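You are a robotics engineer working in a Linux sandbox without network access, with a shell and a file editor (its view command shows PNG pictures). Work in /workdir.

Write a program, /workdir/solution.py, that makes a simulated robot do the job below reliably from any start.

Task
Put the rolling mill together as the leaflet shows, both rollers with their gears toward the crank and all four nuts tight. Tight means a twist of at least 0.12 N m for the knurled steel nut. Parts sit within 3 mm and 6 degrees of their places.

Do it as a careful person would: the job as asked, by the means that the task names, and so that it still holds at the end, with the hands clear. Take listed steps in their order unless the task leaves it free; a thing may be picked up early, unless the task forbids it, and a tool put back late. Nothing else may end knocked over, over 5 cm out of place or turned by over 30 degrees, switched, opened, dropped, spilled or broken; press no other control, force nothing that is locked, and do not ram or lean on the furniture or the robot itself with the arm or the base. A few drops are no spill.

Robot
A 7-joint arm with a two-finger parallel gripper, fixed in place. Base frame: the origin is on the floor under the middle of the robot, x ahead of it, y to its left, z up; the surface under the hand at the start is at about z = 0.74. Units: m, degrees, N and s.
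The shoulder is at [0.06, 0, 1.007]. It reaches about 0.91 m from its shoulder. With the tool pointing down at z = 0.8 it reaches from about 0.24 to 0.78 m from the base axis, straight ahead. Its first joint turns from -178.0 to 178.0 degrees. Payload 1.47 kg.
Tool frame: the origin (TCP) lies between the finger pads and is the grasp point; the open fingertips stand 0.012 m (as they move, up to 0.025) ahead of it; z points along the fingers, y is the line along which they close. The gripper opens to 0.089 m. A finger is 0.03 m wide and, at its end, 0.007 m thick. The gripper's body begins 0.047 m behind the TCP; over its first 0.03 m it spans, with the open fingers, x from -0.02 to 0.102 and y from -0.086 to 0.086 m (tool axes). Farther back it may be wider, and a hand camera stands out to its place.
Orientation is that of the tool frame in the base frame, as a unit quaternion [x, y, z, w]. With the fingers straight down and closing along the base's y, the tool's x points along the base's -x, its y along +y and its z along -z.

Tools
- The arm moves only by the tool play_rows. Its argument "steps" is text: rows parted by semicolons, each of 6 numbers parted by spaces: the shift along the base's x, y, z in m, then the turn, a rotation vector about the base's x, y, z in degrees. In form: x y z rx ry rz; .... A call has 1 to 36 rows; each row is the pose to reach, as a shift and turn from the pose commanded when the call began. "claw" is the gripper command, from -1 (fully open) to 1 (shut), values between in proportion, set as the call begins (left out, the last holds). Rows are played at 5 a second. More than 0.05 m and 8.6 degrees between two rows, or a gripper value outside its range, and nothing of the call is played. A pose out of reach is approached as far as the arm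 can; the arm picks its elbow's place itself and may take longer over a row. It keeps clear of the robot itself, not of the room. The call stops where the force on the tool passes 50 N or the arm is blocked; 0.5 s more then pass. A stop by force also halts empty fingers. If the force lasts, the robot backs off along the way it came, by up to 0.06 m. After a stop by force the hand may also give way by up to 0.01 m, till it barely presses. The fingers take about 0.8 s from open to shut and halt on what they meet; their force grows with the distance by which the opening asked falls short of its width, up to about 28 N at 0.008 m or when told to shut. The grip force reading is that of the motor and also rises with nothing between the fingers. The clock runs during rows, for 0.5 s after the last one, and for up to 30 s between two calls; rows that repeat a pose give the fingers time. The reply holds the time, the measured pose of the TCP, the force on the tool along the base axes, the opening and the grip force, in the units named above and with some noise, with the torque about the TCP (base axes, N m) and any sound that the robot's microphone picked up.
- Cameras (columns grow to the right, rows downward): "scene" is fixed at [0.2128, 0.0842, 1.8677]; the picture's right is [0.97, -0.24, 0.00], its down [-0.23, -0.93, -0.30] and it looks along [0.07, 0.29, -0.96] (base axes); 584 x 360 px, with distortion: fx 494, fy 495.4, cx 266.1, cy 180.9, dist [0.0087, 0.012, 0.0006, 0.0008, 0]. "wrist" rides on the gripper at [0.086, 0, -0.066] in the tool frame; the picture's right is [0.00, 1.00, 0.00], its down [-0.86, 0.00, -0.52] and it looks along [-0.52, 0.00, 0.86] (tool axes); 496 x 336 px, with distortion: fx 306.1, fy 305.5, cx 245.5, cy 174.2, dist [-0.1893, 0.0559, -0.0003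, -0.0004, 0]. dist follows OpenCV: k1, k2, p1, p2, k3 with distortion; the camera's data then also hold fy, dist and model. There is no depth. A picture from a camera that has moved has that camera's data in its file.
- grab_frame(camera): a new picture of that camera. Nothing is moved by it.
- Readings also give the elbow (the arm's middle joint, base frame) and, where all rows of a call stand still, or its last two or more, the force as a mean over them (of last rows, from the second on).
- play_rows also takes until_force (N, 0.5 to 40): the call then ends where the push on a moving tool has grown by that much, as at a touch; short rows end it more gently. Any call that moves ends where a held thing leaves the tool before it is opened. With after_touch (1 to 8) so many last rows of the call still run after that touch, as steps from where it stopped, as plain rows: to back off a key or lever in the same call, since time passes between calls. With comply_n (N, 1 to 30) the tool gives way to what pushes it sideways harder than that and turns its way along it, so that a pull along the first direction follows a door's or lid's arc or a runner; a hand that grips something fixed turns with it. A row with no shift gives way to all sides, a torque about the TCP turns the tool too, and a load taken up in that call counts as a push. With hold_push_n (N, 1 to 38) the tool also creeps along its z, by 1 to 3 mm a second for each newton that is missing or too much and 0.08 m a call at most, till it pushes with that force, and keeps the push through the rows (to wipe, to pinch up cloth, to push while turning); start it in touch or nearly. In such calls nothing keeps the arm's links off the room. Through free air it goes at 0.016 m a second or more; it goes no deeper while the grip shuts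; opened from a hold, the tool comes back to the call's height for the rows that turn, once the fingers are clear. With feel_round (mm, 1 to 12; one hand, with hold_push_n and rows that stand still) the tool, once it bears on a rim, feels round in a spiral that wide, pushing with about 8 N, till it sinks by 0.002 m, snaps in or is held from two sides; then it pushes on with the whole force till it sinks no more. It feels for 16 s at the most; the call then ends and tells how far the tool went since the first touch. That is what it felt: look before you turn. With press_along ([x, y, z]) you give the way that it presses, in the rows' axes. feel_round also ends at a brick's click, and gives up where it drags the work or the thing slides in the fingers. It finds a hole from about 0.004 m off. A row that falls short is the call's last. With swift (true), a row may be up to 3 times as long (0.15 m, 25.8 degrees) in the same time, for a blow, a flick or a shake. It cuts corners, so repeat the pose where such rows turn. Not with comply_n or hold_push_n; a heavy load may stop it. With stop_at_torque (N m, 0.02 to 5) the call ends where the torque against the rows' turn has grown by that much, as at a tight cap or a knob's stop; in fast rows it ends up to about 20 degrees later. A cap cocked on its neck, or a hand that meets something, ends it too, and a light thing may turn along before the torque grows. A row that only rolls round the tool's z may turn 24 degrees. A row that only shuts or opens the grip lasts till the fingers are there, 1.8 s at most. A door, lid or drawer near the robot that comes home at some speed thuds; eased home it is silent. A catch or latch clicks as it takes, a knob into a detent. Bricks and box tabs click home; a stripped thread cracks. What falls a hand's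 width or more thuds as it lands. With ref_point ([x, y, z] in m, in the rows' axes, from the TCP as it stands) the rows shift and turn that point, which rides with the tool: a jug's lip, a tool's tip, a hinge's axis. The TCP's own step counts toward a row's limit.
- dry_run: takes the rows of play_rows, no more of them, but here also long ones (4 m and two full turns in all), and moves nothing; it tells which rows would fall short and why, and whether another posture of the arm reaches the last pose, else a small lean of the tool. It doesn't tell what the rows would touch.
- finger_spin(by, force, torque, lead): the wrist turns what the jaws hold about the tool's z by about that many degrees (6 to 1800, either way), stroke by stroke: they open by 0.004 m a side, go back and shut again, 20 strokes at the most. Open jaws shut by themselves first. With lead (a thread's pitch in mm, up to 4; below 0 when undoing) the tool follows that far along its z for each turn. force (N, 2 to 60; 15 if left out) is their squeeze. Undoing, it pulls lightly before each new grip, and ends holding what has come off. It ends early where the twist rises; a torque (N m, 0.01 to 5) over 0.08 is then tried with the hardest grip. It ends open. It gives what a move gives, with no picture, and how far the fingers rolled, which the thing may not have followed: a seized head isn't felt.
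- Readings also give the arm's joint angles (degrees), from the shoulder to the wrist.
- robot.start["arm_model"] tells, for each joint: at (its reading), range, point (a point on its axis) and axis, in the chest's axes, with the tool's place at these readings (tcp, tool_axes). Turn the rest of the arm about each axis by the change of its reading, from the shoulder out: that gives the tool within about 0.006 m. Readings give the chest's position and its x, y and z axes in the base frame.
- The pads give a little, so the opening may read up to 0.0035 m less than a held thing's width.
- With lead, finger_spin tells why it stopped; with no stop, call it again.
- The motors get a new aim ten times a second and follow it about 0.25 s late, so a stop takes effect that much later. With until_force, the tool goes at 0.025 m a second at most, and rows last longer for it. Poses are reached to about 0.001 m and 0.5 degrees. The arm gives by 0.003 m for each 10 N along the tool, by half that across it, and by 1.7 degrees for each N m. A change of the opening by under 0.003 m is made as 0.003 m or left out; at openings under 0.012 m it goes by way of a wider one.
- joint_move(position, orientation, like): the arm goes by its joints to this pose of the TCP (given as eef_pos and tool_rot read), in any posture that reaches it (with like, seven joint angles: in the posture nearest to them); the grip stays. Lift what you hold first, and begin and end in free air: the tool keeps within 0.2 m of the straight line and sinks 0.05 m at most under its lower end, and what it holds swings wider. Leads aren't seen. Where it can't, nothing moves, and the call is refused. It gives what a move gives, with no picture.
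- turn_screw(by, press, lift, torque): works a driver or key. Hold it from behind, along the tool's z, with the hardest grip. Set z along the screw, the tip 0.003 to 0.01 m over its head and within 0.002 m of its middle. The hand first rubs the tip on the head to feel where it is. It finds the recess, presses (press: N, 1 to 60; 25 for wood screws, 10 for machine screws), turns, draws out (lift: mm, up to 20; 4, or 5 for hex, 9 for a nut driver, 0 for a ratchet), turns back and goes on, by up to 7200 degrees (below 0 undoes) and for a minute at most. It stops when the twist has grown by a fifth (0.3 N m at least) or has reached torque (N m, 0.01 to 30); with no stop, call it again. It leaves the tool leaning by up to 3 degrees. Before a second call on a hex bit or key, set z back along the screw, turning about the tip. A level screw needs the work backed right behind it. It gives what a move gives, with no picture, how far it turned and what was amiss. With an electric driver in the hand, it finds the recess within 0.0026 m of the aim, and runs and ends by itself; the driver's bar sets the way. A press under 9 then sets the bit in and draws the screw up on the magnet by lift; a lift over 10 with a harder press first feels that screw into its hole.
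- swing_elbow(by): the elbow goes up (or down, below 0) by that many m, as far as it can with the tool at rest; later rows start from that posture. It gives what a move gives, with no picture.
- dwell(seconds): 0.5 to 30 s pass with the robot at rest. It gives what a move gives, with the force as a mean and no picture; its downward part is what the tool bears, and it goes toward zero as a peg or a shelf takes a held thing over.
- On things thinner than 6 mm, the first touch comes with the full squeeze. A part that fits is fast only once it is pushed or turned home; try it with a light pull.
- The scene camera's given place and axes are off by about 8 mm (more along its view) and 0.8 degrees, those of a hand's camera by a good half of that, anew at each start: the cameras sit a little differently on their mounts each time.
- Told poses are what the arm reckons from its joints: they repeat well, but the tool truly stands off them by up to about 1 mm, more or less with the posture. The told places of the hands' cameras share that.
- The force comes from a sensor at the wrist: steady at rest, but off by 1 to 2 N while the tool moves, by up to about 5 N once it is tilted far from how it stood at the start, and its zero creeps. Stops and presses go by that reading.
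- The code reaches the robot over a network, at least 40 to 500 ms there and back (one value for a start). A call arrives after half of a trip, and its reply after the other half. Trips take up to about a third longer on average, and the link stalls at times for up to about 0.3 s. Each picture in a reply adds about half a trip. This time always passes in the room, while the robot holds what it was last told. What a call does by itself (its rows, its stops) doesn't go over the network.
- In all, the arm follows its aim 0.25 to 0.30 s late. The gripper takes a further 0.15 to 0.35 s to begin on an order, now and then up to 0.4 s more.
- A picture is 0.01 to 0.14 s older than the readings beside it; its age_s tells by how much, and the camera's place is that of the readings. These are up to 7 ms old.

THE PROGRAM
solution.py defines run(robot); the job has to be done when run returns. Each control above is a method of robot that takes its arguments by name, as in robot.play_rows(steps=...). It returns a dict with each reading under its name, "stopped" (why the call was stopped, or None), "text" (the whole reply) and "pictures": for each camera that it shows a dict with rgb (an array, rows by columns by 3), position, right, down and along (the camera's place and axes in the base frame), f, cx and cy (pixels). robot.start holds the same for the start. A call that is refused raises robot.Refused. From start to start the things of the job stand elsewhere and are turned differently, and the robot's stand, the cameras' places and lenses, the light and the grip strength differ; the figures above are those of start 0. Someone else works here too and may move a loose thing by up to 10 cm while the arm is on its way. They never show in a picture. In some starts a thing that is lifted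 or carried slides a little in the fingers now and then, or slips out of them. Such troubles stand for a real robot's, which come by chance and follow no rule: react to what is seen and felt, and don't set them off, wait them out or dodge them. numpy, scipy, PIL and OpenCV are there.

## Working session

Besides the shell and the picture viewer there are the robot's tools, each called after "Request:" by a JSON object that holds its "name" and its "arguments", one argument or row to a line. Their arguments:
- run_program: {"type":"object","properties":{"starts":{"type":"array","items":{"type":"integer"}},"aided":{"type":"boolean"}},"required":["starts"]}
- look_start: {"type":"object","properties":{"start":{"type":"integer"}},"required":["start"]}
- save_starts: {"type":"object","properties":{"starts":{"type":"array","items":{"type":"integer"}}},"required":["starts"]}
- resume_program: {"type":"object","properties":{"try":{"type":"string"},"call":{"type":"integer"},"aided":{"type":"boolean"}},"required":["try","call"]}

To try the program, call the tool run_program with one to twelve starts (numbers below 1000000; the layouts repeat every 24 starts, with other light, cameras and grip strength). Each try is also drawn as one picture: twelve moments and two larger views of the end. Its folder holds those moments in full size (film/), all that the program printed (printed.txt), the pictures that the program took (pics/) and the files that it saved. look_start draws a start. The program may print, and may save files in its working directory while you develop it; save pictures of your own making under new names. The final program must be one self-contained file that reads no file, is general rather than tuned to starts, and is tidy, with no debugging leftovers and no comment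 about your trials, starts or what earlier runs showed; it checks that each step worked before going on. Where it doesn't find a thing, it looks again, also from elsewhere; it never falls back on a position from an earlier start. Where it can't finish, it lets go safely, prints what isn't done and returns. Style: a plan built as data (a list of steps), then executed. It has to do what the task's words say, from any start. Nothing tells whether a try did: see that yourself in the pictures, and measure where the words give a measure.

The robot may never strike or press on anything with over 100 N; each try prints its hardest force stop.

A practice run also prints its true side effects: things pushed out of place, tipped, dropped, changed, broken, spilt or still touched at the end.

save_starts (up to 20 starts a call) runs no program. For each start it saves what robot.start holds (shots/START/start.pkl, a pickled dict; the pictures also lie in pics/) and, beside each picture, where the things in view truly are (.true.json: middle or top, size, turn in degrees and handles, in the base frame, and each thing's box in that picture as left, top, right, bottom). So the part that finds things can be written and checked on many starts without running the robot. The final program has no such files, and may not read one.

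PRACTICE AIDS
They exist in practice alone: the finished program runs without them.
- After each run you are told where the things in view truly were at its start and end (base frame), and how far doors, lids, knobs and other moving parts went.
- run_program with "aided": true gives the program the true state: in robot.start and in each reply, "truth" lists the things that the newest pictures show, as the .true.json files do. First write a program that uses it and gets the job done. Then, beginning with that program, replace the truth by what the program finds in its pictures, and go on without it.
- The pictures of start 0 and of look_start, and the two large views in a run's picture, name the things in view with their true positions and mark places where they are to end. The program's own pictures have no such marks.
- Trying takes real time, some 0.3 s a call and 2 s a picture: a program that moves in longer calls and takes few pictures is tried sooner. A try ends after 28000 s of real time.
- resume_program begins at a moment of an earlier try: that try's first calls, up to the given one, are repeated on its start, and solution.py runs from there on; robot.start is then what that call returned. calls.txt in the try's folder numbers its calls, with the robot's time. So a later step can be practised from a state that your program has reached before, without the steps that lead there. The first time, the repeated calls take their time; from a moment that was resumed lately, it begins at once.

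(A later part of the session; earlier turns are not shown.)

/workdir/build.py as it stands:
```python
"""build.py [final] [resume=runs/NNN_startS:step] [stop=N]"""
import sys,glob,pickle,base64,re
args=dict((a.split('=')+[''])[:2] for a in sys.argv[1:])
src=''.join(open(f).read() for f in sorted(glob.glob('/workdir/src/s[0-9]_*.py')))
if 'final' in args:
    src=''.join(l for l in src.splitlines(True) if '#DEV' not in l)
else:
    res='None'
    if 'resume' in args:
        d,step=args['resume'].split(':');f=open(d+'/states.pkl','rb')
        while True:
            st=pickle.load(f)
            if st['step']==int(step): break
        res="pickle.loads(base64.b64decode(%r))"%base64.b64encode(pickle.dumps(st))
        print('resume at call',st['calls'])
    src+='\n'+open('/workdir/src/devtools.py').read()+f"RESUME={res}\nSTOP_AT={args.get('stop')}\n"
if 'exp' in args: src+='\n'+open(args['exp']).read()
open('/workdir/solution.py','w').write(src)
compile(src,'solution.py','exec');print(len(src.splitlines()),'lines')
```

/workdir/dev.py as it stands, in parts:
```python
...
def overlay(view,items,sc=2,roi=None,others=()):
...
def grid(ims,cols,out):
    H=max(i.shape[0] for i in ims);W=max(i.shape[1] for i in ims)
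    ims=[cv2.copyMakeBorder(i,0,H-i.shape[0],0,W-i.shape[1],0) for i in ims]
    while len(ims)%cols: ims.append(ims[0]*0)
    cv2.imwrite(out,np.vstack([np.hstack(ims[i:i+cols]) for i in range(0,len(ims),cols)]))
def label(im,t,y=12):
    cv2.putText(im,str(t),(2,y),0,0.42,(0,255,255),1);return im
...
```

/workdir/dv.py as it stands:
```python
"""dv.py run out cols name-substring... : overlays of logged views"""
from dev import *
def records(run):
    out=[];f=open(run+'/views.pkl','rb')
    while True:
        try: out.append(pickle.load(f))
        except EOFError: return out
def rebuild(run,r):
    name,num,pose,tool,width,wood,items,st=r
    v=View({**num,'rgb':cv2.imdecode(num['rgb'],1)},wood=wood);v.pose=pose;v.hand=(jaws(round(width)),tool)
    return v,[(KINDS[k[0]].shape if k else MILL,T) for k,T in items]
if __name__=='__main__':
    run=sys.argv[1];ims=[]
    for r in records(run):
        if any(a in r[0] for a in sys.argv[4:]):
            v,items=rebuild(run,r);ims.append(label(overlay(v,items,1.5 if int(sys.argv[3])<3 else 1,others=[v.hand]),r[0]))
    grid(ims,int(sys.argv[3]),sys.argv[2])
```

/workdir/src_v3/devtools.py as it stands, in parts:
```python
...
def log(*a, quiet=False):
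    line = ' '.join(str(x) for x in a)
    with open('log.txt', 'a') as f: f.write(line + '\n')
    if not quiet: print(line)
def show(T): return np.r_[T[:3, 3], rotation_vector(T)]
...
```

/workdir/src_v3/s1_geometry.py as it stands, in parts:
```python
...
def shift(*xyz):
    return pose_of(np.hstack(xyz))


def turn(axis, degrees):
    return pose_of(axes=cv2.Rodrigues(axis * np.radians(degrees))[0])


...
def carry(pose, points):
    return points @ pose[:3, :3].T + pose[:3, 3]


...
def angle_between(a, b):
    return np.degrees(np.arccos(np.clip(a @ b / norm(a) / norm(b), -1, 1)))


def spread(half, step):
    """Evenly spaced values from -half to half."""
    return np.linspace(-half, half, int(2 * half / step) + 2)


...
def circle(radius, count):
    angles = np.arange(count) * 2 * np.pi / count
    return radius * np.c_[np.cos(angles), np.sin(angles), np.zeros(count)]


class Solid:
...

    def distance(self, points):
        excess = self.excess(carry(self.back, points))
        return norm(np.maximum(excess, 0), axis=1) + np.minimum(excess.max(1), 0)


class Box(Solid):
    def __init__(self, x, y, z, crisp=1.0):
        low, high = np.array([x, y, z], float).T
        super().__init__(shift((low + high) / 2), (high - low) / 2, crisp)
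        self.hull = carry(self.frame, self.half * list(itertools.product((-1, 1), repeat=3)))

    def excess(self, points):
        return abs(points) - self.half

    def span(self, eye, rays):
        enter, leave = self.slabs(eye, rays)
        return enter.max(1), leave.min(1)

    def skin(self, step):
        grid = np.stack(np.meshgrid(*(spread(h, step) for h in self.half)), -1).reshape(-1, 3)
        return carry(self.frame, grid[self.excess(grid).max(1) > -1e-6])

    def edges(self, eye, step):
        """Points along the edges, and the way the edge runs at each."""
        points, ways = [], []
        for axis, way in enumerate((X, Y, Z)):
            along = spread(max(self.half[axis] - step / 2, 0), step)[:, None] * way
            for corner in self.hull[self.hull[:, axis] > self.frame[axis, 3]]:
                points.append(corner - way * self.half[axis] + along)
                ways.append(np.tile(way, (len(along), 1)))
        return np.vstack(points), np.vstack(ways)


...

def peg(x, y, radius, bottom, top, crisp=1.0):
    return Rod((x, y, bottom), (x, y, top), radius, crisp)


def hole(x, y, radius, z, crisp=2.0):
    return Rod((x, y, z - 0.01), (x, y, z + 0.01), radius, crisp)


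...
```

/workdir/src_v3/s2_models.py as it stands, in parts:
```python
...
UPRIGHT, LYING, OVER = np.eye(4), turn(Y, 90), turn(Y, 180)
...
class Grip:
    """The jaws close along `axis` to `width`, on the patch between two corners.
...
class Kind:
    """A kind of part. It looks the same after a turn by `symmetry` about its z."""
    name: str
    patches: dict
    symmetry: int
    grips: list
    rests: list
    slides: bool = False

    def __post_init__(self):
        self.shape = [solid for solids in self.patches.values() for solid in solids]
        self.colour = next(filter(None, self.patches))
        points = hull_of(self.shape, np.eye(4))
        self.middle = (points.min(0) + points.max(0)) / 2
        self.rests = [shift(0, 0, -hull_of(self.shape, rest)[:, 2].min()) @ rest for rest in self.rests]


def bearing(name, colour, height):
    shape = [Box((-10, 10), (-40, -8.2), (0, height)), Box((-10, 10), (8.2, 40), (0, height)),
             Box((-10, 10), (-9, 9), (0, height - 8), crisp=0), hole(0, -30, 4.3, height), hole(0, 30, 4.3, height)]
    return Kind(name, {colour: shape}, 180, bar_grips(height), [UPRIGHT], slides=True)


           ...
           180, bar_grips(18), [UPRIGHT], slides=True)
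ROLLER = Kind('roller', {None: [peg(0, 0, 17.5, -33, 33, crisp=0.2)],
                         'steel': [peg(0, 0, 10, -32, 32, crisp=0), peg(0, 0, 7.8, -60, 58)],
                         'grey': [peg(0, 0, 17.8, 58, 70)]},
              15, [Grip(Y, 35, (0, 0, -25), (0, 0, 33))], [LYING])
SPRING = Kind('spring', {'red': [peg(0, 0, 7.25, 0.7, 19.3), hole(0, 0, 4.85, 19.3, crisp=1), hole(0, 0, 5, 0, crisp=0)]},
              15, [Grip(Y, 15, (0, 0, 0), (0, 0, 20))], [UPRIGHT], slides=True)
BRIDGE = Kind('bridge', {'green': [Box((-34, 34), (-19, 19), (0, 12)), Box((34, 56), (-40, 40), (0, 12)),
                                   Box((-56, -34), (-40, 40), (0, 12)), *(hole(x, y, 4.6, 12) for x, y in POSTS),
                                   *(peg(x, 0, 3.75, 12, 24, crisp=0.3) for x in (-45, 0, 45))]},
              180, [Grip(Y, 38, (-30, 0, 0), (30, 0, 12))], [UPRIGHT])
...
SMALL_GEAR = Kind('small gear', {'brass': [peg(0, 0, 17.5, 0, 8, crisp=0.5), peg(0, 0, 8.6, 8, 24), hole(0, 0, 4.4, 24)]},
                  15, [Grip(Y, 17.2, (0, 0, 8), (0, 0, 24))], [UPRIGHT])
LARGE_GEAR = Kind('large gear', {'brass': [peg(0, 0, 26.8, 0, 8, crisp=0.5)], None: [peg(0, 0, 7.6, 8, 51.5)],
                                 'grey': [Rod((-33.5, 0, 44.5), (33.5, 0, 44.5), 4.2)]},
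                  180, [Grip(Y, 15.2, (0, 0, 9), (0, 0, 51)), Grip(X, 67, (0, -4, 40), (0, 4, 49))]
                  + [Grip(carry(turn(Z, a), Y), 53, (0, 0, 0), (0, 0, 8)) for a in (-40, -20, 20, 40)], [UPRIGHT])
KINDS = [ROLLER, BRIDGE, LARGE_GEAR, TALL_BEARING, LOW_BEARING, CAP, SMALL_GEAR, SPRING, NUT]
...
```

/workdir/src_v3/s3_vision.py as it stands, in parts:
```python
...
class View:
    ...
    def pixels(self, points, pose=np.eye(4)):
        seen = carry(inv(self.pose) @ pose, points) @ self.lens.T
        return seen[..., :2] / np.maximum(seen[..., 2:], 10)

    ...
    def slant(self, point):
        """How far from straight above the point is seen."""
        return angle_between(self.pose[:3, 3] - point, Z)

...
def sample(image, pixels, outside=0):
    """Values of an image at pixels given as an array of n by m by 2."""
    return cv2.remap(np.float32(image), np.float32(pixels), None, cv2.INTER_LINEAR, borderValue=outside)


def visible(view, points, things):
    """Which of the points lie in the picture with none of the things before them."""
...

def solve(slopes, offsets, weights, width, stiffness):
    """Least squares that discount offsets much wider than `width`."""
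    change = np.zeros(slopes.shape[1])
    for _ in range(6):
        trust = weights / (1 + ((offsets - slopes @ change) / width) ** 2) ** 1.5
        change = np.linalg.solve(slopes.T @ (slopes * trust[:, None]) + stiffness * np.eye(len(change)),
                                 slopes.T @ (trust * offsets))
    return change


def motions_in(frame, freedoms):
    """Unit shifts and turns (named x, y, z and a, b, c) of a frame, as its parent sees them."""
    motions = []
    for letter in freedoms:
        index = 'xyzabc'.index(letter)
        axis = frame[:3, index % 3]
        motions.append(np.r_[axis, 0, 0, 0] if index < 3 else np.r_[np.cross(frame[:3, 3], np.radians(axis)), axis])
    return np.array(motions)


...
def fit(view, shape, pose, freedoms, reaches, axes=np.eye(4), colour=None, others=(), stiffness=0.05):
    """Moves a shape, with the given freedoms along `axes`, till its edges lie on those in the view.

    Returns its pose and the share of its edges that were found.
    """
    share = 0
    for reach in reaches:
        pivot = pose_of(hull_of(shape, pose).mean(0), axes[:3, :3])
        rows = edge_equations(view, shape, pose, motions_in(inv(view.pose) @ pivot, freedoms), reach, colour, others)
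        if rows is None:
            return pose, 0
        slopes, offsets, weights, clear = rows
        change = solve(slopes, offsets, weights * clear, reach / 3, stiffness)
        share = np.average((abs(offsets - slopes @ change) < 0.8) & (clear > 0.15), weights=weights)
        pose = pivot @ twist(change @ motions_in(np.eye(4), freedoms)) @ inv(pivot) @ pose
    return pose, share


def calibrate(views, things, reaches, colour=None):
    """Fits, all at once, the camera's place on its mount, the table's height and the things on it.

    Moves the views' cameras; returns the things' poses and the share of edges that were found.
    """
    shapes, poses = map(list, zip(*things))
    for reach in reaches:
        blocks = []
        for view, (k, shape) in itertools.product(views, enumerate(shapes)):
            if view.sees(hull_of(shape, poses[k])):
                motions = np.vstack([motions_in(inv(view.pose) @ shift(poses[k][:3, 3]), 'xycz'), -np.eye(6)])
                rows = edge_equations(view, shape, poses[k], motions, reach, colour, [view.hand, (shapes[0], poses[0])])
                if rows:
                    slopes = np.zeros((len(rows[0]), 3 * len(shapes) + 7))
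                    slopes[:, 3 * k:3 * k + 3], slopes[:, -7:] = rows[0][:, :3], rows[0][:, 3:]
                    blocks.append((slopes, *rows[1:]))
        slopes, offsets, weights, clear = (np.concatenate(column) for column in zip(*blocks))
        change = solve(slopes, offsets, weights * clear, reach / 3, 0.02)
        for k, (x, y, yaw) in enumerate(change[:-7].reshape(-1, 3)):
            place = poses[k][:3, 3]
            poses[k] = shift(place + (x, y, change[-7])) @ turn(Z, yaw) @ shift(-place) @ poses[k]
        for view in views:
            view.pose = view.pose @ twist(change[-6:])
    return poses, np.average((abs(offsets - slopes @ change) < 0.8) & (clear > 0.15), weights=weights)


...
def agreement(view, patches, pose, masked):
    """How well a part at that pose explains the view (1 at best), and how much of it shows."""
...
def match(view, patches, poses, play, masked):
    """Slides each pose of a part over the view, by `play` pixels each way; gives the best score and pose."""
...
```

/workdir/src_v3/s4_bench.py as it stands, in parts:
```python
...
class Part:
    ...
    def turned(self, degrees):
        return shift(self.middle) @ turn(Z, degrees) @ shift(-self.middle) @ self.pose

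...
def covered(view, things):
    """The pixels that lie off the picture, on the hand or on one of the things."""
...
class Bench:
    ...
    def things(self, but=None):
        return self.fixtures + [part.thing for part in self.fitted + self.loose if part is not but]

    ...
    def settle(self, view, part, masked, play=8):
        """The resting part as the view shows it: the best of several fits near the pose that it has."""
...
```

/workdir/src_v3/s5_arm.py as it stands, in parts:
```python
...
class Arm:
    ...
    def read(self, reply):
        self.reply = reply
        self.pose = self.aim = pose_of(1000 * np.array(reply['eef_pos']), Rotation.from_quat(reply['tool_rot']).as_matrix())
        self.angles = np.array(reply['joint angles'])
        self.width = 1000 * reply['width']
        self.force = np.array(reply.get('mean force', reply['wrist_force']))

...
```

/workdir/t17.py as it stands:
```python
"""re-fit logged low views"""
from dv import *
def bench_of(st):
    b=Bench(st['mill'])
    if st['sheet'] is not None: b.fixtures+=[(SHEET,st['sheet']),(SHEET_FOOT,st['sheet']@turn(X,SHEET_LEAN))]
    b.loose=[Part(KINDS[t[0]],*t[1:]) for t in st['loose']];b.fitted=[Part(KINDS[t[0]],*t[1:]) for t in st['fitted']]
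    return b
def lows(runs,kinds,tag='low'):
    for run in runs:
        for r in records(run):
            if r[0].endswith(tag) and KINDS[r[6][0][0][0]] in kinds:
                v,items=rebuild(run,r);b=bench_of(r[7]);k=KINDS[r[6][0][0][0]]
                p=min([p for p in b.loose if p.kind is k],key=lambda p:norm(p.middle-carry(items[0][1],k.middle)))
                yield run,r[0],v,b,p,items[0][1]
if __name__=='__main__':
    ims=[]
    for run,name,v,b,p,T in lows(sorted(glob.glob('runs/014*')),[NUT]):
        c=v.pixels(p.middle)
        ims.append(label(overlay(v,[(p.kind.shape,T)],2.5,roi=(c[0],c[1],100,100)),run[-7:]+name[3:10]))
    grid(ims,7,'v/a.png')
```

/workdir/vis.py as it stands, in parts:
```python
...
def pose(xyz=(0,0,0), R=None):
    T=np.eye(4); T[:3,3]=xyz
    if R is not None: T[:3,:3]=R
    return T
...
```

```bash
cd /workdir && for s in 26 27 29 32; do echo "# $s"; grep -h "drop from\|moved" runs/017_start$s/log.txt | tr -s ' ' | sed 's/drop from/\nD/' | tr '\n' ' ' | sed 's/ D /\n/g' | sed "s/{'size': \[[^]]*\], //; s/'tilt'://; s/}//" | sort -k4,5 | tr -s ' ' | tr '\n' '|'; echo; done
```

```text
# 26
|100 tilt 23 |130 tilt 0 |66 tilt 12 |78 tilt 0 |61 tilt 0 bearing cap moved [-1.26 -1.18 0.46] 0 |100 tilt 6 bridge moved [1.86 0.9 0.47] 0 |62 tilt 0 low bearing moved [0.38 3.92 0.46] 0 |90 tilt 0 low bearing moved [ 4.17 -1.55 2.46] 90 |66 tilt 16 roller moved [-34.16 -13.36 1.17] 90 |129 tilt 0 small gear moved [ 1.29 -0.3 0.46] 0 |135 tilt 13 small gear moved [ 60.09 -52.69 6.46] 90 |101 tilt 0 spring moved [-0.94 -0.83 0.81] 0 |110 tilt 14 spring moved [-63.85 74.2 -2.19] 90 |122 tilt 0 spring moved [-0.99 -0.33 0.81] 0 |75 tilt 24 spring moved [22.05 17.44 -2.19] 90 |109 tilt 8 tall bearing moved [-4.35 8.82 0.46] 0 |70 tilt 23 tall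 bearing moved [15.39 -5.66 -2.54] 90 |
# 27
|101 tilt 12 |126 tilt 24 |133 tilt 18 |85 tilt 4 |108 tilt 15 bearing cap moved [-12.48 45.96 1.43] 90 |91 tilt 0 bearing cap moved [0.28 0.42 0.43] 0 |91 tilt 0 bridge moved [-6.48 -2.79 0.43] 0 |87 tilt 0 large gear moved [0.2 0.56 0.68] 0 |74 tilt 38 low bearing moved [ -9.38 -38.96 2.43] 90 |78 tilt 33 low bearing moved [-12.16 19.19 2.43] 90 |131 tilt 9 roller moved [-31.5 -15.47 0.13] 90 |80 tilt 15 small gear moved [-0.4 -0.13 0.43] 0 |96 tilt 0 small gear moved [ 44.09 -67.96 2.43] 118 |100 tilt 0 spring moved [1.17 0.06 0.77] 0 |109 tilt 17 spring moved [ 49.01 -27.2 -2.23] 90 |114 tilt 0 spring moved [-1.32 0.5 0.77] 0 |77 tilt 0 tall bearing moved [0.27 0.73 0.43] 0 |95 tilt 17 tall bearing moved [60.49 81.63 -2.57] 90 |
# 29
|67 tilt 0 bearing cap moved [ 0.39 30.01 1.29] 90 |77 tilt 0 bearing cap moved [ 45. -10.85 0.29] 180 |76 tilt 0 bridge moved [-0.48 -1.75 0.29] 0 |65 tilt 14 large gear moved [-38.88 8.15 0.54] 0 |134 tilt 0 low bearing moved [-24.36 -11.46 0.29] 180 |76 tilt 0 low bearing moved [-0.04 -1.99 0.29] 0 |129 tilt 5 nut moved [ 137.78 -114.1 -0.31] 90 |69 tilt 11 nut moved [ 429.57 -205.17 -0.31] 90 |78 tilt 2 nut moved [190.1 -32. -0.31] 90 |116 tilt 0 roller moved [ 0.47 -0.48 0.99] 90 |74 tilt 11 roller moved [-25.49 -27.68 0.99] 90 |137 tilt 0 small gear moved [-0.99 -0.75 0.29] 0 |83 tilt 0 small gear moved [ 0.33 -1.66 0.29] 0 |132 tilt 0 spring moved [ 0.66 -0.88 0.63] 0 |66 tilt 40 spring moved [-39.21 20.89 0.63] 180 |69 tilt 0 spring moved [-9.42 7.75 -2.37] 90 |92 tilt 20 spring moved [ 5.64 -46.41 0.63] 180 |81 tilt 23 tall bearing moved [-46.98 -19.45 0.29] 180 |84 tilt 19 tall bearing moved [-0.21 -8.01 0.29] 0 |
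# 32
|115 tilt 0 |134 tilt 22 |64 tilt 0 |89 tilt 0 |113 tilt 0 bearing cap moved [-20.94 15.46 0.6 ] 0 |70 tilt 0 bearing cap moved [-1.94 -1.26 0.6 ] 0 |116 tilt 14 bridge moved [-9.34 1.05 0.6 ] 0 |93 tilt 0 large gear moved [-0.4 -0.79 0.85] 0 |110 tilt 8 low bearing moved [27.78 13.82 2.6 ] 90 |113 tilt 11 low bearing moved [ 84.23 102.33 2.6 ] 90 |89 tilt 16 roller moved [16.3 38.64 1.3 ] 90 |114 tilt 30 small gear moved [112.9 -80.2 0.6] 0 |78 tilt 0 small gear moved [-1.23 0.69 0.6 ] 0 |127 tilt 21 spring moved [-6.8 20.14 -2.06] 90 |83 tilt 0 spring moved [-0.91 -0.95 0.94] 0 |126 tilt 11 tall bearing moved [ 22.86 -27.51 -2.4 ] 90 |64 tilt 37 tall bearing moved [ 57.94 -44.49 0.6 ] 180 |
```

```bash
cd /workdir && cat > t30.py <<'EOF'
from t17 import *
def drops(run):
    out={}
    for r in records(run):
        tag=r[0].split('_')[-1]
        if tag in('far','top','side'):
            v,items=rebuild(run,r);out.setdefault(int(r[0].split('_')[1]),[]).append((tag,v,KINDS[r[6][0][0][0]],r[6][0][1][:3,3],r[7]))
    return out
if __name__=='__main__':
    ims=[]
    for run in sorted(glob.glob('runs/017*')):
        for n,L in drops(run).items():
            tag,v,k,p,st=([x for x in L if x[0]=='side'] or L)[0]
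            c=v.pixels(p);ims.append((k.name,label(overlay(v,[],1.0,roi=(c[0],c[1],115,105)),f'{run[-2:]}.{n}')))
    ims.sort(key=lambda x:x[0])
    grid([i for _,i in ims],12,'v/a.png')
EOF
python t30.py
```

```text
(no output)
```

View /workdir/v/a.png

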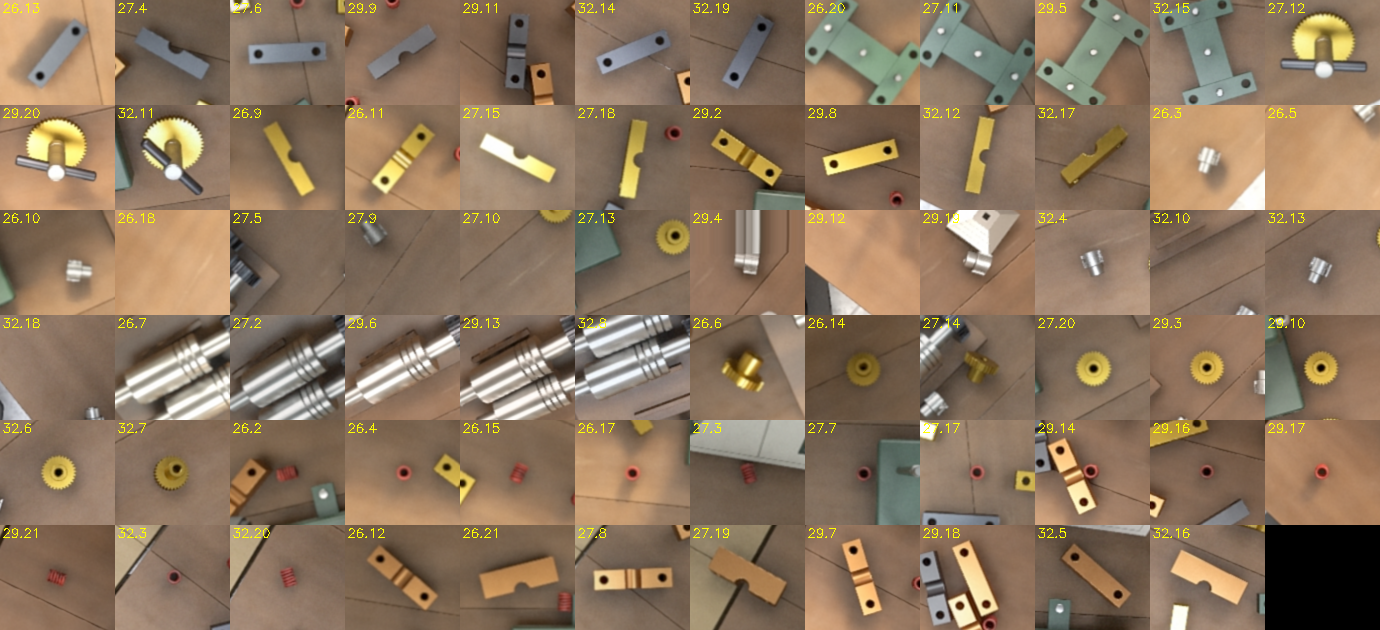

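```bash
cd /workdir
cat > t31.py <<'EOF'
from t18 import *
import collections
def evidence(view,kind,pose,others):
    pts=carry(pose,np.vstack([s.cloud for s in kind.patches[kind.colour]]))
    sh=visible(view,pts,[(kind.shape,pose)]+others)
    tint=sample(view.colours[kind.colour],view.pixels(pts[sh])[None]).mean() if sh.sum()>5 else 0
    share=fit(view,kind.shape,pose,'xy',(2,1.5),others=others,stiffness=20)[1]
    return tint,share,sh.mean()
def checks(run):
    G=collections.OrderedDict()
    for r in records(run):
        if r[0].endswith('check'):
            n,k=map(int,r[0].split('_')[1:3]);G.setdefault(n,[]).append(r)
    return G
if __name__=='__main__':
  res=collections.defaultdict(list)
  for run in sorted(glob.glob('runs/015*')):
    G=checks(run);prev=None
    for n,R_ in G.items():
        R_=R_[-3:];b=bench_of(R_[0][7]);kind=KINDS[R_[0][6][0][0][0]];T=R_[0][6][0][1]
        V=[rebuild(run,r)[0] for r in R_]
        oth=lambda v:[v.hand]+b.fixtures[:1]+[q.thing for q in b.fitted]
        E=np.array([[evidence(v,kind,shift(0,0,dz)@T,oth(v)) for v in V] for dz in(0,6,13)])
        Em=np.array([evidence(v,kind,T,oth(v)) for v in prev]) if prev else np.zeros((1,3))
        f=lambda e:np.average(e[:,:2],0,e[:,2]+1e-6)
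        res[kind.name].append(np.r_[f(E[0]),f(E[1]),f(E[2]),f(Em),int(run.split('start')[1]),n])
        prev=V
  pickle.dump(dict(res),open('v/res.pkl','wb'))
  for k,v in res.items():
    v=np.array(v);print(k,len(v),'\n  min',v[:,:8].min(0),'\n  med',np.median(v[:,:8],0),'\n  max',v[:,:8].max(0))
    d=v[:,0]+v[:,1]-np.maximum(v[:,2]+v[:,3],v[:,4]+v[:,5]);print('  margin',[(int(a),int(b),round(c,2)) for (a,b),c in zip(v[d.argsort()[:3],8:],np.sort(d))])
EOF
time python t31.py
```

```text
spring 32 
  min [0.6  0.51 0.45 0.41 0.31 0.26 0.   0.  ] 
  med [0.68 0.78 0.55 0.56 0.36 0.41 0.   0.14] 
  max [0.75 0.84 0.64 0.65 0.43 0.51 0.   0.3 ]
  margin [(10, 7, np.float64(0.18)), (11, 5, np.float64(0.23)), (5, 8, np.float64(0.23))]
low bearing 16 
  min [0.75 0.69 0.77 0.33 0.69 0.25 0.01 0.22] 
  med [0.78 0.79 0.8  0.38 0.72 0.29 0.05 0.32] 
  max [0.82 0.84 0.83 0.45 0.75 0.35 0.1  0.38]
  margin [(11, 9, np.float64(0.28)), (11, 10, np.float64(0.29)), (6, 9, np.float64(0.3))]
roller 8 
  min [0.59 0.36 0.44 0.26 0.45 0.2  0.2  0.24] 
  med [0.6  0.52 0.56 0.35 0.55 0.26 0.24 0.28] 
  max [0.65 0.64 0.63 0.42 0.64 0.3  0.34 0.35]
  margin [(8, 11, np.float64(0.16)), (5, 11, np.float64(0.17)), (7, 11, np.float64(0.18))]
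bearing cap 16 
  min [0.62 0.36 0.71 0.3  0.78 0.3  0.07 0.31] 
  med [0.8  0.78 0.84 0.37 0.81 0.34 0.12 0.37] 
  max [0.86 0.83 0.9  0.44 0.86 0.58 0.16 0.49]
  margin [(7, 13, np.float64(-0.41)), (6, 12, np.float64(0.32)), (11, 13, np.float64(0.33))]
bridge 7 
  min [0.8  0.56 0.75 0.28 0.67 0.23 0.03 0.29] 
  med [0.81 0.64 0.77 0.35 0.69 0.29 0.06 0.32] 
  max [0.87 0.75 0.81 0.46 0.71 0.31 0.07 0.35]
  margin [(11, 14, np.float64(0.28)), (6, 14, np.float64(0.31)), (10, 14, np.float64(0.33))]
nut 28 
  min [0.51 0.31 0.5  0.14 0.55 0.17 0.14 0.06] 
  med [0.62 0.73 0.58 0.25 0.62 0.24 0.2  0.16] 
  max [0.79 0.81 0.76 0.34 0.69 0.36 0.31 0.28]
  margin [(25, 18, np.float64(0.03)), (11, 15, np.float64(0.4)), (10, 16, np.float64(0.4))]
small gear 12 
  min [0.8  0.47 0.75 0.26 0.65 0.23 0.   0.11] 
  med [0.88 0.58 0.82 0.36 0.69 0.3  0.   0.16] 
  max [0.92 0.73 0.85 0.39 0.74 0.34 0.06 0.21]
  margin [(9, 20, np.float64(0.17)), (9, 19, np.float64(0.24)), (6, 19, np.float64(0.26))]
large gear 6 
  min [0.82 0.49 0.83 0.33 0.75 0.28 0.05 0.18] 
  med [0.88 0.59 0.87 0.4  0.79 0.35 0.07 0.21] 
  max [0.92 0.7  0.9  0.43 0.81 0.42 0.09 0.23]
  margin [(9, 21, np.float64(0.06)), (10, 21, np.float64(0.07)), (5, 21, np.float64(0.16))]
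real	0m37.059s
user	0m36.841s
sys	0m0.663s
```

```bash
cd /workdir && cat > t32.py <<'EOF'
from t30 import *
ims=[]
run='runs/017_start26'
for r in records(run):
    if r[0].endswith('sweep'):
        v,_=rebuild(run,r)
        for p in ([632,58,757.],[651,213,758.]):
            p=np.array(p);c=v.pixels(p)
            if 60<c[0]<520 and 50<c[1]<300: ims.append(label(overlay(v,[],2.2,roi=(c[0],c[1],110,110)),r[0][4:10]))
for run,n in(('runs/017_start27',14),('runs/017_start26',6),('runs/017_start29',11)):
    for tag,v,k,p,st in drops(run)[n][1:]:
        c=v.pixels(p);ims.append(label(overlay(v,[],2.2,roi=(c[0],c[1],110,110)),tag))
grid(ims[:18],6,'v/a.png')
EOF
python t32.py
```

```text
(no output)
```

View /workdir/v/a.png

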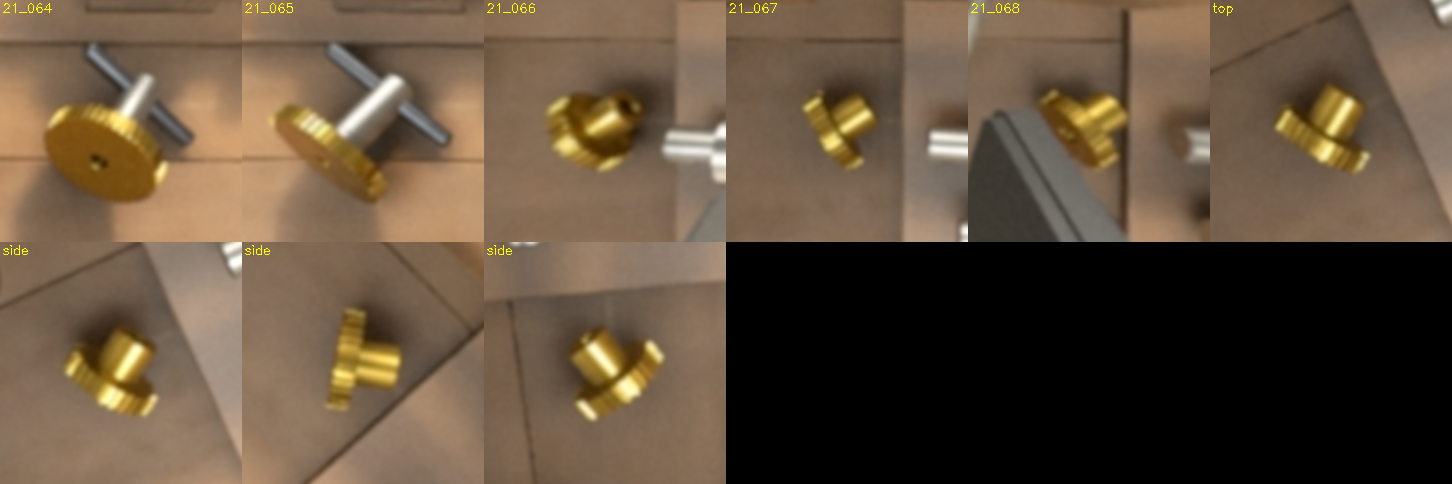

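```bash
cd /workdir && python - <<'EOF'
import re
def sub(path,a,b,n=1):
    s=open(path).read();assert s.count(a)>=1,(path,a);open(path,'w').write(s.replace(a,b) if n==0 else s.replace(a,b,n))
sub('src/s1_geometry.py','''def peg(x, y, radius''','''class Lines(Solid):
    """Edges drawn on a shape, each given by its two ends; they have no body of their own."""

    def __init__(self, ends):
        self.ends = np.array(ends, float)
        self.hull = self.cloud = self.ends[0, :1]
        super().__init__(shift(self.hull[0]), (0, 0, 0), 1.0)

    def hides(self, eye, points):
        return np.zeros(len(points), bool)

    def edges(self, eye, step):
        runs = self.ends[:, 1] - self.ends[:, 0]
        counts = np.int32(norm(runs, axis=1) / step) + 1
        along = np.hstack([(np.arange(count) + 0.5) / count for count in counts])[:, None]
        starts, runs = np.repeat(self.ends[:, 0], counts, axis=0), np.repeat(runs, counts, axis=0)
        return starts + along * runs, runs / norm(runs, axis=1, keepdims=True)


def peg(x, y, radius''')
sub('src/s1_geometry.py','''class Box(Solid):
    def __init__(self, x, y, z, crisp=1.0):
        low, high = np.array([x, y, z], float).T
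        super().__init__(shift((low + high) / 2), (high - low) / 2, crisp)
        self.hull = carry(self.frame, self.half * list(itertools.product((-1, 1), repeat=3)))

    def excess(self, points):
        return abs(points) - self.half

''','''class Box(Solid):
    def __init__(self, x, y, z, crisp=1.0):
        low, high = np.array([x, y, z], float).T
        super().__init__(shift((low + high) / 2), (high - low) / 2, crisp)
        self.hull = carry(self.frame, self.half * list(itertools.product((-1, 1), repeat=3)))

''')
sub('src/s1_geometry.py','''    def distance(self, points):
        excess''','''    def excess(self, points):
        return abs(points) - self.half

    def distance(self, points):
        excess''')
s=open('src/s2_models.py').read()
a=s.index('def bearing(name');b=s.index("ROLLER = Kind(")
s=s[:a]+'''def bar(name, colour, height, groove):
    """A bar with two holes, and a groove across the face that lies at the height `groove`."""
    back = height - groove
    arc = [(y, groove + z * np.sign(back - groove)) for y, z, _ in circle(8, 16)[:9]]
    profile = [(-40, groove), (-40, back), (40, back), (40, groove), *arc, (-40, groove)]
    edges = [((x, *a), (x, *b)) for x in (-10, 10) for a, b in itertools.pairwise(profile)]
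    edges += [((-10, *corner), (10, *corner)) for corner in profile[:5] + arc[-1:]]
    shape = [Box((-10, 10), y, (0, height), crisp=0) for y in ((-40, -8), (8, 40))]
    shape += [Box((-10, 10), (-9, 9), sorted((back, arc[4][1])), crisp=0), Lines(edges)]
    shape += [hole(0, y, 4.3, z) for y in (-30, 30) for z in (0, height)]
    grips = [Grip(X, 20, (0, -40, 0), (0, 40, height)), Grip(Y, 80, (-10, 0, 0), (10, 0, height))]
    return Kind(name, {colour: shape}, 180, grips, [UPRIGHT, LYING, OVER], slides=True)


TALL_BEARING = bar('tall bearing', 'bronze', 26, groove=26)
LOW_BEARING = bar('low bearing', 'brass', 16, groove=16)
CAP = bar('bearing cap', 'grey', 18, groove=0)
'''+s[b:]
s=s.replace("15, [Grip(Y, 15, (0, 0, 0), (0, 0, 20))], [UPRIGHT], slides=True)","15, [Grip(Y, 15, (0, 0, 0), (0, 0, 20))], [UPRIGHT, LYING], slides=True)")
s=s.replace("           [LYING])\nSMALL","           [LYING, UPRIGHT, OVER])\nSMALL")
s=s.replace("15, [Grip(Y, 17.2, (0, 0, 8), (0, 0, 24))], [UPRIGHT])","15, [Grip(Y, 17.2, (0, 0, 8), (0, 0, 24)), Grip(Y, 35, (0, 0, 0), (0, 0, 8))], [UPRIGHT, LYING, turn(Y, 118), OVER])")
s=s.replace("180, [Grip(Y, 15.2, (0, 0, 9), (0, 0, 51)), Grip(X, 67, (0, -4, 40), (0, 4, 49))]","180, [Grip(Y, 15.2, (0, 0, 9), (0, 0, 51)), Grip(X, 15.2, (0, 0, 9), (0, 0, 39)), Grip(X, 67, (0, -4, 40), (0, 4, 49))]")
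s=s.replace("for a in (-40, -20, 20, 40)], [UPRIGHT])","for a in (-40, -20, 20, 40, 90)], [UPRIGHT, turn(X, 113)])")
s=s.replace('''    """A kind of part. It looks the same after a turn by `symmetry` about its z."""''','''    """A kind of part. It looks the same after a turn by `symmetry` about its z.

    The first of its rests is the usual one; it gets into the others by a fall.
    """''')
open('src/s2_models.py','w').write(s)
EOF
cp -r src_v3 /tmp/old_src
cat > t33.py <<'EOF'
"""bar fits with the new edge model vs logged fits"""
from t17 import *
D=[]
for run,name,v,b,p,T in lows(sorted(glob.glob('runs/015*')),[TALL_BEARING,LOW_BEARING,CAP]):
    m=covered(v,b.things(but=p));q=b.settle(v,p,m,play=12)
    sh=[fit(v,p.kind.shape,P,'xyc',(2,1.5),colour=p.kind.colour,others=[v.hand])[1] for P in(q.pose,q.pose@shift(p.kind.middle)@OVER@shift(-p.kind.middle))]
    D.append(np.r_[show(inv(T)@q.pose)[[0,1,5]],q.score,sh,sh[0]-sh[1]])
D=np.array(D);print(len(D),'\n',D.mean(0),'\n',D.std(0),'\n',D.min(0),'\n',D.max(0))
EOF
python t33.py
```

```text
54 
 [ 0.03 -0.01 -0.03  0.91  0.78  0.75  0.03] 
 [0.1  0.13 0.2  0.04 0.09 0.1  0.05] 
 [-0.32 -0.75 -0.96  0.78  0.53  0.51 -0.05] 
 [0.41 0.21 0.54 0.97 0.96 0.94 0.13]
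```

```bash
cd /workdir && cat > t34.py <<'EOF'
"""rest classifier on the deliberate drops"""
from t30 import *
import re
def labels(run):
    out={};n=0
    for l in open(run+'/log.txt'):
        if l.startswith('== step'): n=int(l.split()[2])
        m=re.search(r"moved.*'tilt': (\d+)",l)
        if m: out[n]=int(m.group(1))
    return out
def cases():
    for run in sorted(glob.glob('runs/017*')):
        Lb=labels(run)
        for n,L in drops(run).items():
            if n in Lb and L[0][2] not in(ROLLER,BRIDGE): yield run,n,Lb[n],L
def tilt_of(T): return round(angle_between(T[:3,2],Z))
if __name__=='__main__':
  out=[]
  for run,n,tilt,L in cases():
    k,p,st=L[0][2:];b=bench_of(st);b.loose=[q for q in b.loose if norm(q.middle-p)>20]
    V=[x[1] for x in L[1:]]
    if len(V)<2: print(run,n,'views',len(V));continue
    top=V[0];M=[covered(v,b.things()) for v in V];R=[]
    for rest in k.rests:
        q=Part(k,shift(p[:2]+(2,-2)-carry(rest,k.middle)[:2],b.level)@rest)
        sc,T=match(top,k.patches,[q.turned(y) for y in range(0,q.period-5,12)],12,M[0])
        q=b.settle(top,Part(k,T),M[0]);E=[]
        for v,m in zip(V,M):
            T,sh=fit(v,k.shape,q.pose,'xy',(2,1.5),colour=k.colour,others=[v.hand]+b.things())
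            E.append((sh,*agreement(v,k.patches,T,m)))
        R.append((tilt_of(rest),np.array(E),q.pose))
    out.append((run,n,k.name,tilt,R))
    mer=[(E[:,0]+E[:,1]/2).mean() for _,E,_ in R];true=int(np.argmin([abs(t-tilt) for t,_,_ in R])) if k is not SPRING or tilt<150 else 0
    one=[(E[0,0]+E[0,1]/2) for _,E,_ in R]
    print(run[-2:],n,'%-12s'%k.name,tilt,len(V),np.array(mer),'margin %.2f top %.2f'%(mer[true]-np.delete(mer,true).max(),one[true]-np.delete(one,true).max()))
  pickle.dump(out,open('v/cls.pkl','wb'))
EOF
python t34.py | sort -k3,5 | cut -c1-100
```

```text
27 12 large gear   0 4 [0.99 0.2 ] margin 0.79 top 0.69
29 20 large gear   0 4 [0.99 0.28] margin 0.71 top 0.65
32 11 large gear   0 4 [1.01 0.18] margin 0.83 top 0.69
26 6 small gear   90 4 [0.64 1.04 0.81 0.64] margin 0.23 top 0.13
runs/017_start26 11 views 0
runs/017_start26 12 views 0
runs/017_start26 13 views 0
runs/017_start26 14 views 0
runs/017_start26 15 views 0
runs/017_start26 17 views 0
runs/017_start26 2 views 0
runs/017_start26 21 views 0
runs/017_start26 4 views 0
runs/017_start26 9 views 0
runs/017_start27 14 views 0
runs/017_start27 15 views 0
runs/017_start27 17 views 0
runs/017_start27 18 views 0
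runs/017_start27 19 views 0
runs/017_start27 20 views 0
runs/017_start27 3 views 0
runs/017_start27 4 views 0
runs/017_start27 6 views 0
runs/017_start27 7 views 0
runs/017_start27 8 views 0
runs/017_start29 10 views 0
runs/017_start29 11 views 0
runs/017_start29 12 views 0
runs/017_start29 14 views 0
runs/017_start29 16 views 0
runs/017_start29 17 views 0
runs/017_start29 18 views 0
runs/017_start29 19 views 0
runs/017_start29 2 views 0
runs/017_start29 21 views 0
runs/017_start29 3 views 0
runs/017_start29 4 views 0
runs/017_start29 7 views 0
runs/017_start29 8 views 0
runs/017_start29 9 views 0
runs/017_start32 12 views 0
runs/017_start32 14 views 0
runs/017_start32 16 views 0
runs/017_start32 17 views 0
runs/017_start32 19 views 0
runs/017_start32 20 views 0
runs/017_start32 3 views 0
runs/017_start32 5 views 0
runs/017_start32 6 views 0
runs/017_start32 7 views 0
```

```bash
cd /workdir && python - <<'EOF'
s=open('t34.py').read()
s=s.replace("""    V=[x[1] for x in L[1:]]
""","""    if run not in SW: SW[run]=[rebuild(run,r)[0] for r in records(run) if r[0].endswith('sweep')]
    V=[x[1] for x in L]+[v for v in SW[run] if v.slant(p)<42 and visible(v,p+np.r_[circle(25,8)],[v.hand]+b.fixtures).all()]
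""").replace("  out=[]\n","  out=[];SW={}\n")
open('t34.py','w').write(s)
EOF
python t34.py | sort -k3,5 | cut -c1-100
```

```text
26 13 bearing cap  0 4 [1.39 0.83 1.21] margin 0.17 top 0.11
27 6 bearing cap  0 4 [1.39 1.03 1.21] margin 0.17 top 0.04
32 14 bearing cap  0 3 [1.43 0.92 1.27] margin 0.16 top 0.10
32 19 bearing cap  0 3 [1.29 1.22 1.2 ] margin 0.07 top -0.03
29 11 bearing cap  180 3 [1.02 0.91 1.03] margin 0.01 top 0.03
27 4 bearing cap  90 4 [0.85 1.29 0.86] margin 0.43 top 0.38
29 9 bearing cap  90 4 [0.74 1.24 0.75] margin 0.49 top 0.30
27 12 large gear   0 7 [0.99 0.18] margin 0.81 top 0.72
29 20 large gear   0 7 [1.   0.28] margin 0.71 top 0.67
32 11 large gear   0 8 [1.   0.22] margin 0.78 top 0.71
26 11 low bearing  0 3 [1.36 0.82 1.32] margin 0.04 top 0.00
29 2 low bearing  0 3 [1.37 0.75 1.34] margin 0.03 top 0.00
29 8 low bearing  180 4 [1.32 0.94 1.43] margin 0.11 top 0.08
26 9 low bearing  90 3 [0.71 1.35 0.73] margin 0.62 top 0.59
27 15 low bearing  90 3 [0.62 1.2  0.63] margin 0.57 top 0.56
27 18 low bearing  90 4 [0.68 1.3  0.73] margin 0.57 top 0.49
32 12 low bearing  90 3 [0.72 1.2  0.73] margin 0.47 top 0.41
32 17 low bearing  90 3 [0.7  1.19 0.72] margin 0.48 top 0.51
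29 12 nut          90 2 [0. 0. 0.] margin 0.00 top 0.00
29 19 nut          90 2 [1.09 0.63 0.71] margin 0.38 top 0.42
29 4 nut          90 2 [0.68 0.82 0.81] margin -0.13 top -0.26
26 14 small gear   0 3 [1.17 0.68 0.68 0.9 ] margin 0.27 top 0.10
27 20 small gear   0 2 [1.31 0.51 0.78 1.21] margin 0.09 top -0.15
29 10 small gear   0 4 [1.29 0.5  0.75 0.79] margin 0.50 top -0.16
29 3 small gear   0 3 [1.3  0.69 0.73 0.95] margin 0.36 top -0.06
32 6 small gear   0 3 [1.28 0.68 0.83 1.08] margin 0.20 top -0.16
32 7 small gear   0 3 [1.31 0.72 0.89 0.89] margin 0.42 top 0.15
27 14 small gear   118 3 [0.74 0.7  1.22 0.64] margin 0.48 top 0.49
26 6 small gear   90 8 [0.47 1.04 0.73 0.67] margin 0.30 top 0.51
26 17 spring       0 3 [1.3  0.69] margin 0.61 top 0.52
27 17 spring       0 3 [1.37 0.69] margin 0.68 top 0.64
29 16 spring       0 3 [1.37 0.66] margin 0.71 top 0.71
32 3 spring       0 3 [1.39 0.64] margin 0.75 top 0.57
26 4 spring       0 4 [1.37 0.67] margin 0.70 top 0.59
29 17 spring       180 2 [1.32 0.73] margin 0.58 top 0.61
29 14 spring       180 3 [1.42 0.92] margin 0.50 top 0.38
29 21 spring       90 3 [1.14 1.23] margin 0.09 top 0.34
26 15 spring       90 4 [0.86 1.23] margin 0.37 top 0.17
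26 2 spring       90 4 [0.41 0.4 ] margin -0.01 top 0.06
32 20 spring       90 4 [0.87 1.32] margin 0.45 top 0.56
26 12 tall bearing 0 4 [1.36 0.77 1.29] margin 0.07 top -0.00
27 8 tall bearing 0 3 [1.38 0.76 1.34] margin 0.04 top 0.00
29 7 tall bearing 0 3 [1.27 0.76 1.2 ] margin 0.07 top 0.00
29 18 tall bearing 180 4 [1.15 0.76 1.27] margin 0.12 top 0.06
32 5 tall bearing 180 3 [1.24 0.79 1.33] margin 0.08 top 0.08
26 21 tall bearing 90 3 [0.61 1.35 0.65] margin 0.70 top 0.65
27 19 tall bearing 90 3 [0.68 1.2  0.6 ] margin 0.53 top 0.34
32 16 tall bearing 90 4 [0.6  1.31 0.63] margin 0.68 top 0.66
runs/017_start27 3 views 1
runs/017_start27 7 views 1
```

```bash
cd /workdir && python - <<'EOF'
def sub(path,a,b,n=1):
    s=open(path).read();assert s.count(a)>=1,(path,a);open(path,'w').write(s.replace(a,b) if n==0 else s.replace(a,b,n))
sub('src/s1_geometry.py','''    """Edges drawn on a shape, each given by its two ends; they have no body of their own."""

    def __init__(self, ends):''','''    """Edges drawn on a shape, each given by its two ends. With `crisp` below zero they mark where it is plain."""

    def __init__(self, ends, crisp=1.0):''')
sub('src/s1_geometry.py',"(0, 0, 0), 1.0)","(0, 0, 0), crisp)")
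sub('src/s2_models.py',"crisp=0), Lines(edges)]","crisp=0), Lines(edges),\n              Lines([((-7, y, back), (7, y, back)) for y in spread(8, 4.5)], crisp=-3)]")
sub('src/s3_vision.py','''        change = solve(slopes, offsets, weights * clear, reach / 3, stiffness)
        share = np.average((abs(offsets - slopes @ change) < 0.8) & (clear > 0.15), weights=weights)
''','''        change, share = adjust(*rows, reach, stiffness)
''')
sub('src/s3_vision.py','''        slopes, offsets, weights, clear = rows
''','')
sub('src/s3_vision.py','''        slopes, offsets, weights, clear = (np.concatenate(column) for column in zip(*blocks))
        change = solve(slopes, offsets, weights * clear, reach / 3, 0.02)
''','''        change, share = adjust(*(np.concatenate(column) for column in zip(*blocks)), reach, 0.02)
''')
sub('src/s3_vision.py',"    return poses, np.average((abs(offsets - slopes @ change) < 0.8) & (clear > 0.15), weights=weights)","    return poses, share")
s=open('src/s3_vision.py').read()
a=s.index('def solve(');b=s.index('def motions_in')
s=s[:a]+'''def adjust(slopes, offsets, weights, clear, reach, stiffness):
    """Least squares that discount far offsets. Gives the change, and the share of edges that are as expected."""
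    change = np.zeros(slopes.shape[1])
    for _ in range(6):
        trust = weights.clip(0) * clear / (1 + (3 * (offsets - slopes @ change) / reach) ** 2) ** 1.5
        change = np.linalg.solve(slopes.T @ (slopes * trust[:, None]) + stiffness * np.eye(len(change)),
                                 slopes.T @ (trust * offsets))
    found = (clear > 0.15) & ((abs(offsets - slopes @ change) < 0.8) | (weights < 0))
    return change, np.average(found == (weights > 0), weights=abs(weights))


'''+s[b:]
open('src/s3_vision.py','w').write(s)
EOF
python t34.py | sort -k3,5 | cut -c1-100 | grep "bearing"; python t33.py
```

```text
26 13 bearing cap  0 4 [1.4  0.84 1.21] margin 0.19 top 0.11
27 6 bearing cap  0 4 [1.41 1.04 1.21] margin 0.20 top 0.08
32 14 bearing cap  0 3 [1.44 0.89 1.27] margin 0.17 top 0.11
32 19 bearing cap  0 3 [1.35 1.21 1.21] margin 0.14 top 0.04
29 11 bearing cap  180 3 [0.86 0.83 1.03] margin 0.17 top 0.26
27 4 bearing cap  90 4 [0.98 1.3  0.86] margin 0.31 top 0.27
29 9 bearing cap  90 4 [0.89 1.22 0.74] margin 0.33 top 0.22
26 11 low bearing  0 3 [1.37 0.79 1.03] margin 0.33 top 0.39
29 2 low bearing  0 3 [1.37 0.71 1.09] margin 0.28 top 0.37
29 8 low bearing  180 4 [1.32 0.94 1.44] margin 0.12 top 0.08
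26 9 low bearing  90 3 [0.71 1.23 0.82] margin 0.41 top 0.19
27 15 low bearing  90 3 [0.62 1.06 0.7 ] margin 0.36 top 0.18
27 18 low bearing  90 4 [0.67 1.13 0.83] margin 0.29 top 0.20
32 12 low bearing  90 3 [0.7  1.02 0.82] margin 0.20 top 0.07
32 17 low bearing  90 3 [0.71 1.15 0.77] margin 0.38 top 0.39
26 12 tall bearing 0 4 [1.36 0.77 1.05] margin 0.31 top 0.37
27 8 tall bearing 0 3 [1.38 0.78 1.05] margin 0.33 top 0.36
29 7 tall bearing 0 3 [1.27 0.78 0.92] margin 0.34 top 0.39
29 18 tall bearing 180 4 [1.15 0.77 1.31] margin 0.16 top 0.12
32 5 tall bearing 180 3 [1.25 0.79 1.36] margin 0.12 top 0.11
26 21 tall bearing 90 3 [0.61 1.25 0.88] margin 0.37 top 0.38
27 19 tall bearing 90 3 [0.67 1.06 0.78] margin 0.28 top 0.16
32 16 tall bearing 90 4 [0.6  1.31 0.86] margin 0.45 top 0.41
54 
 [ 0.03 -0.01 -0.02  0.91  0.8   0.6   0.19] 
 [0.1  0.13 0.19 0.04 0.09 0.11 0.08] 
 [-0.32 -0.75 -0.98  0.78  0.53  0.39 -0.03] 
 [0.42 0.2  0.53 0.97 0.96 0.79 0.36]
```

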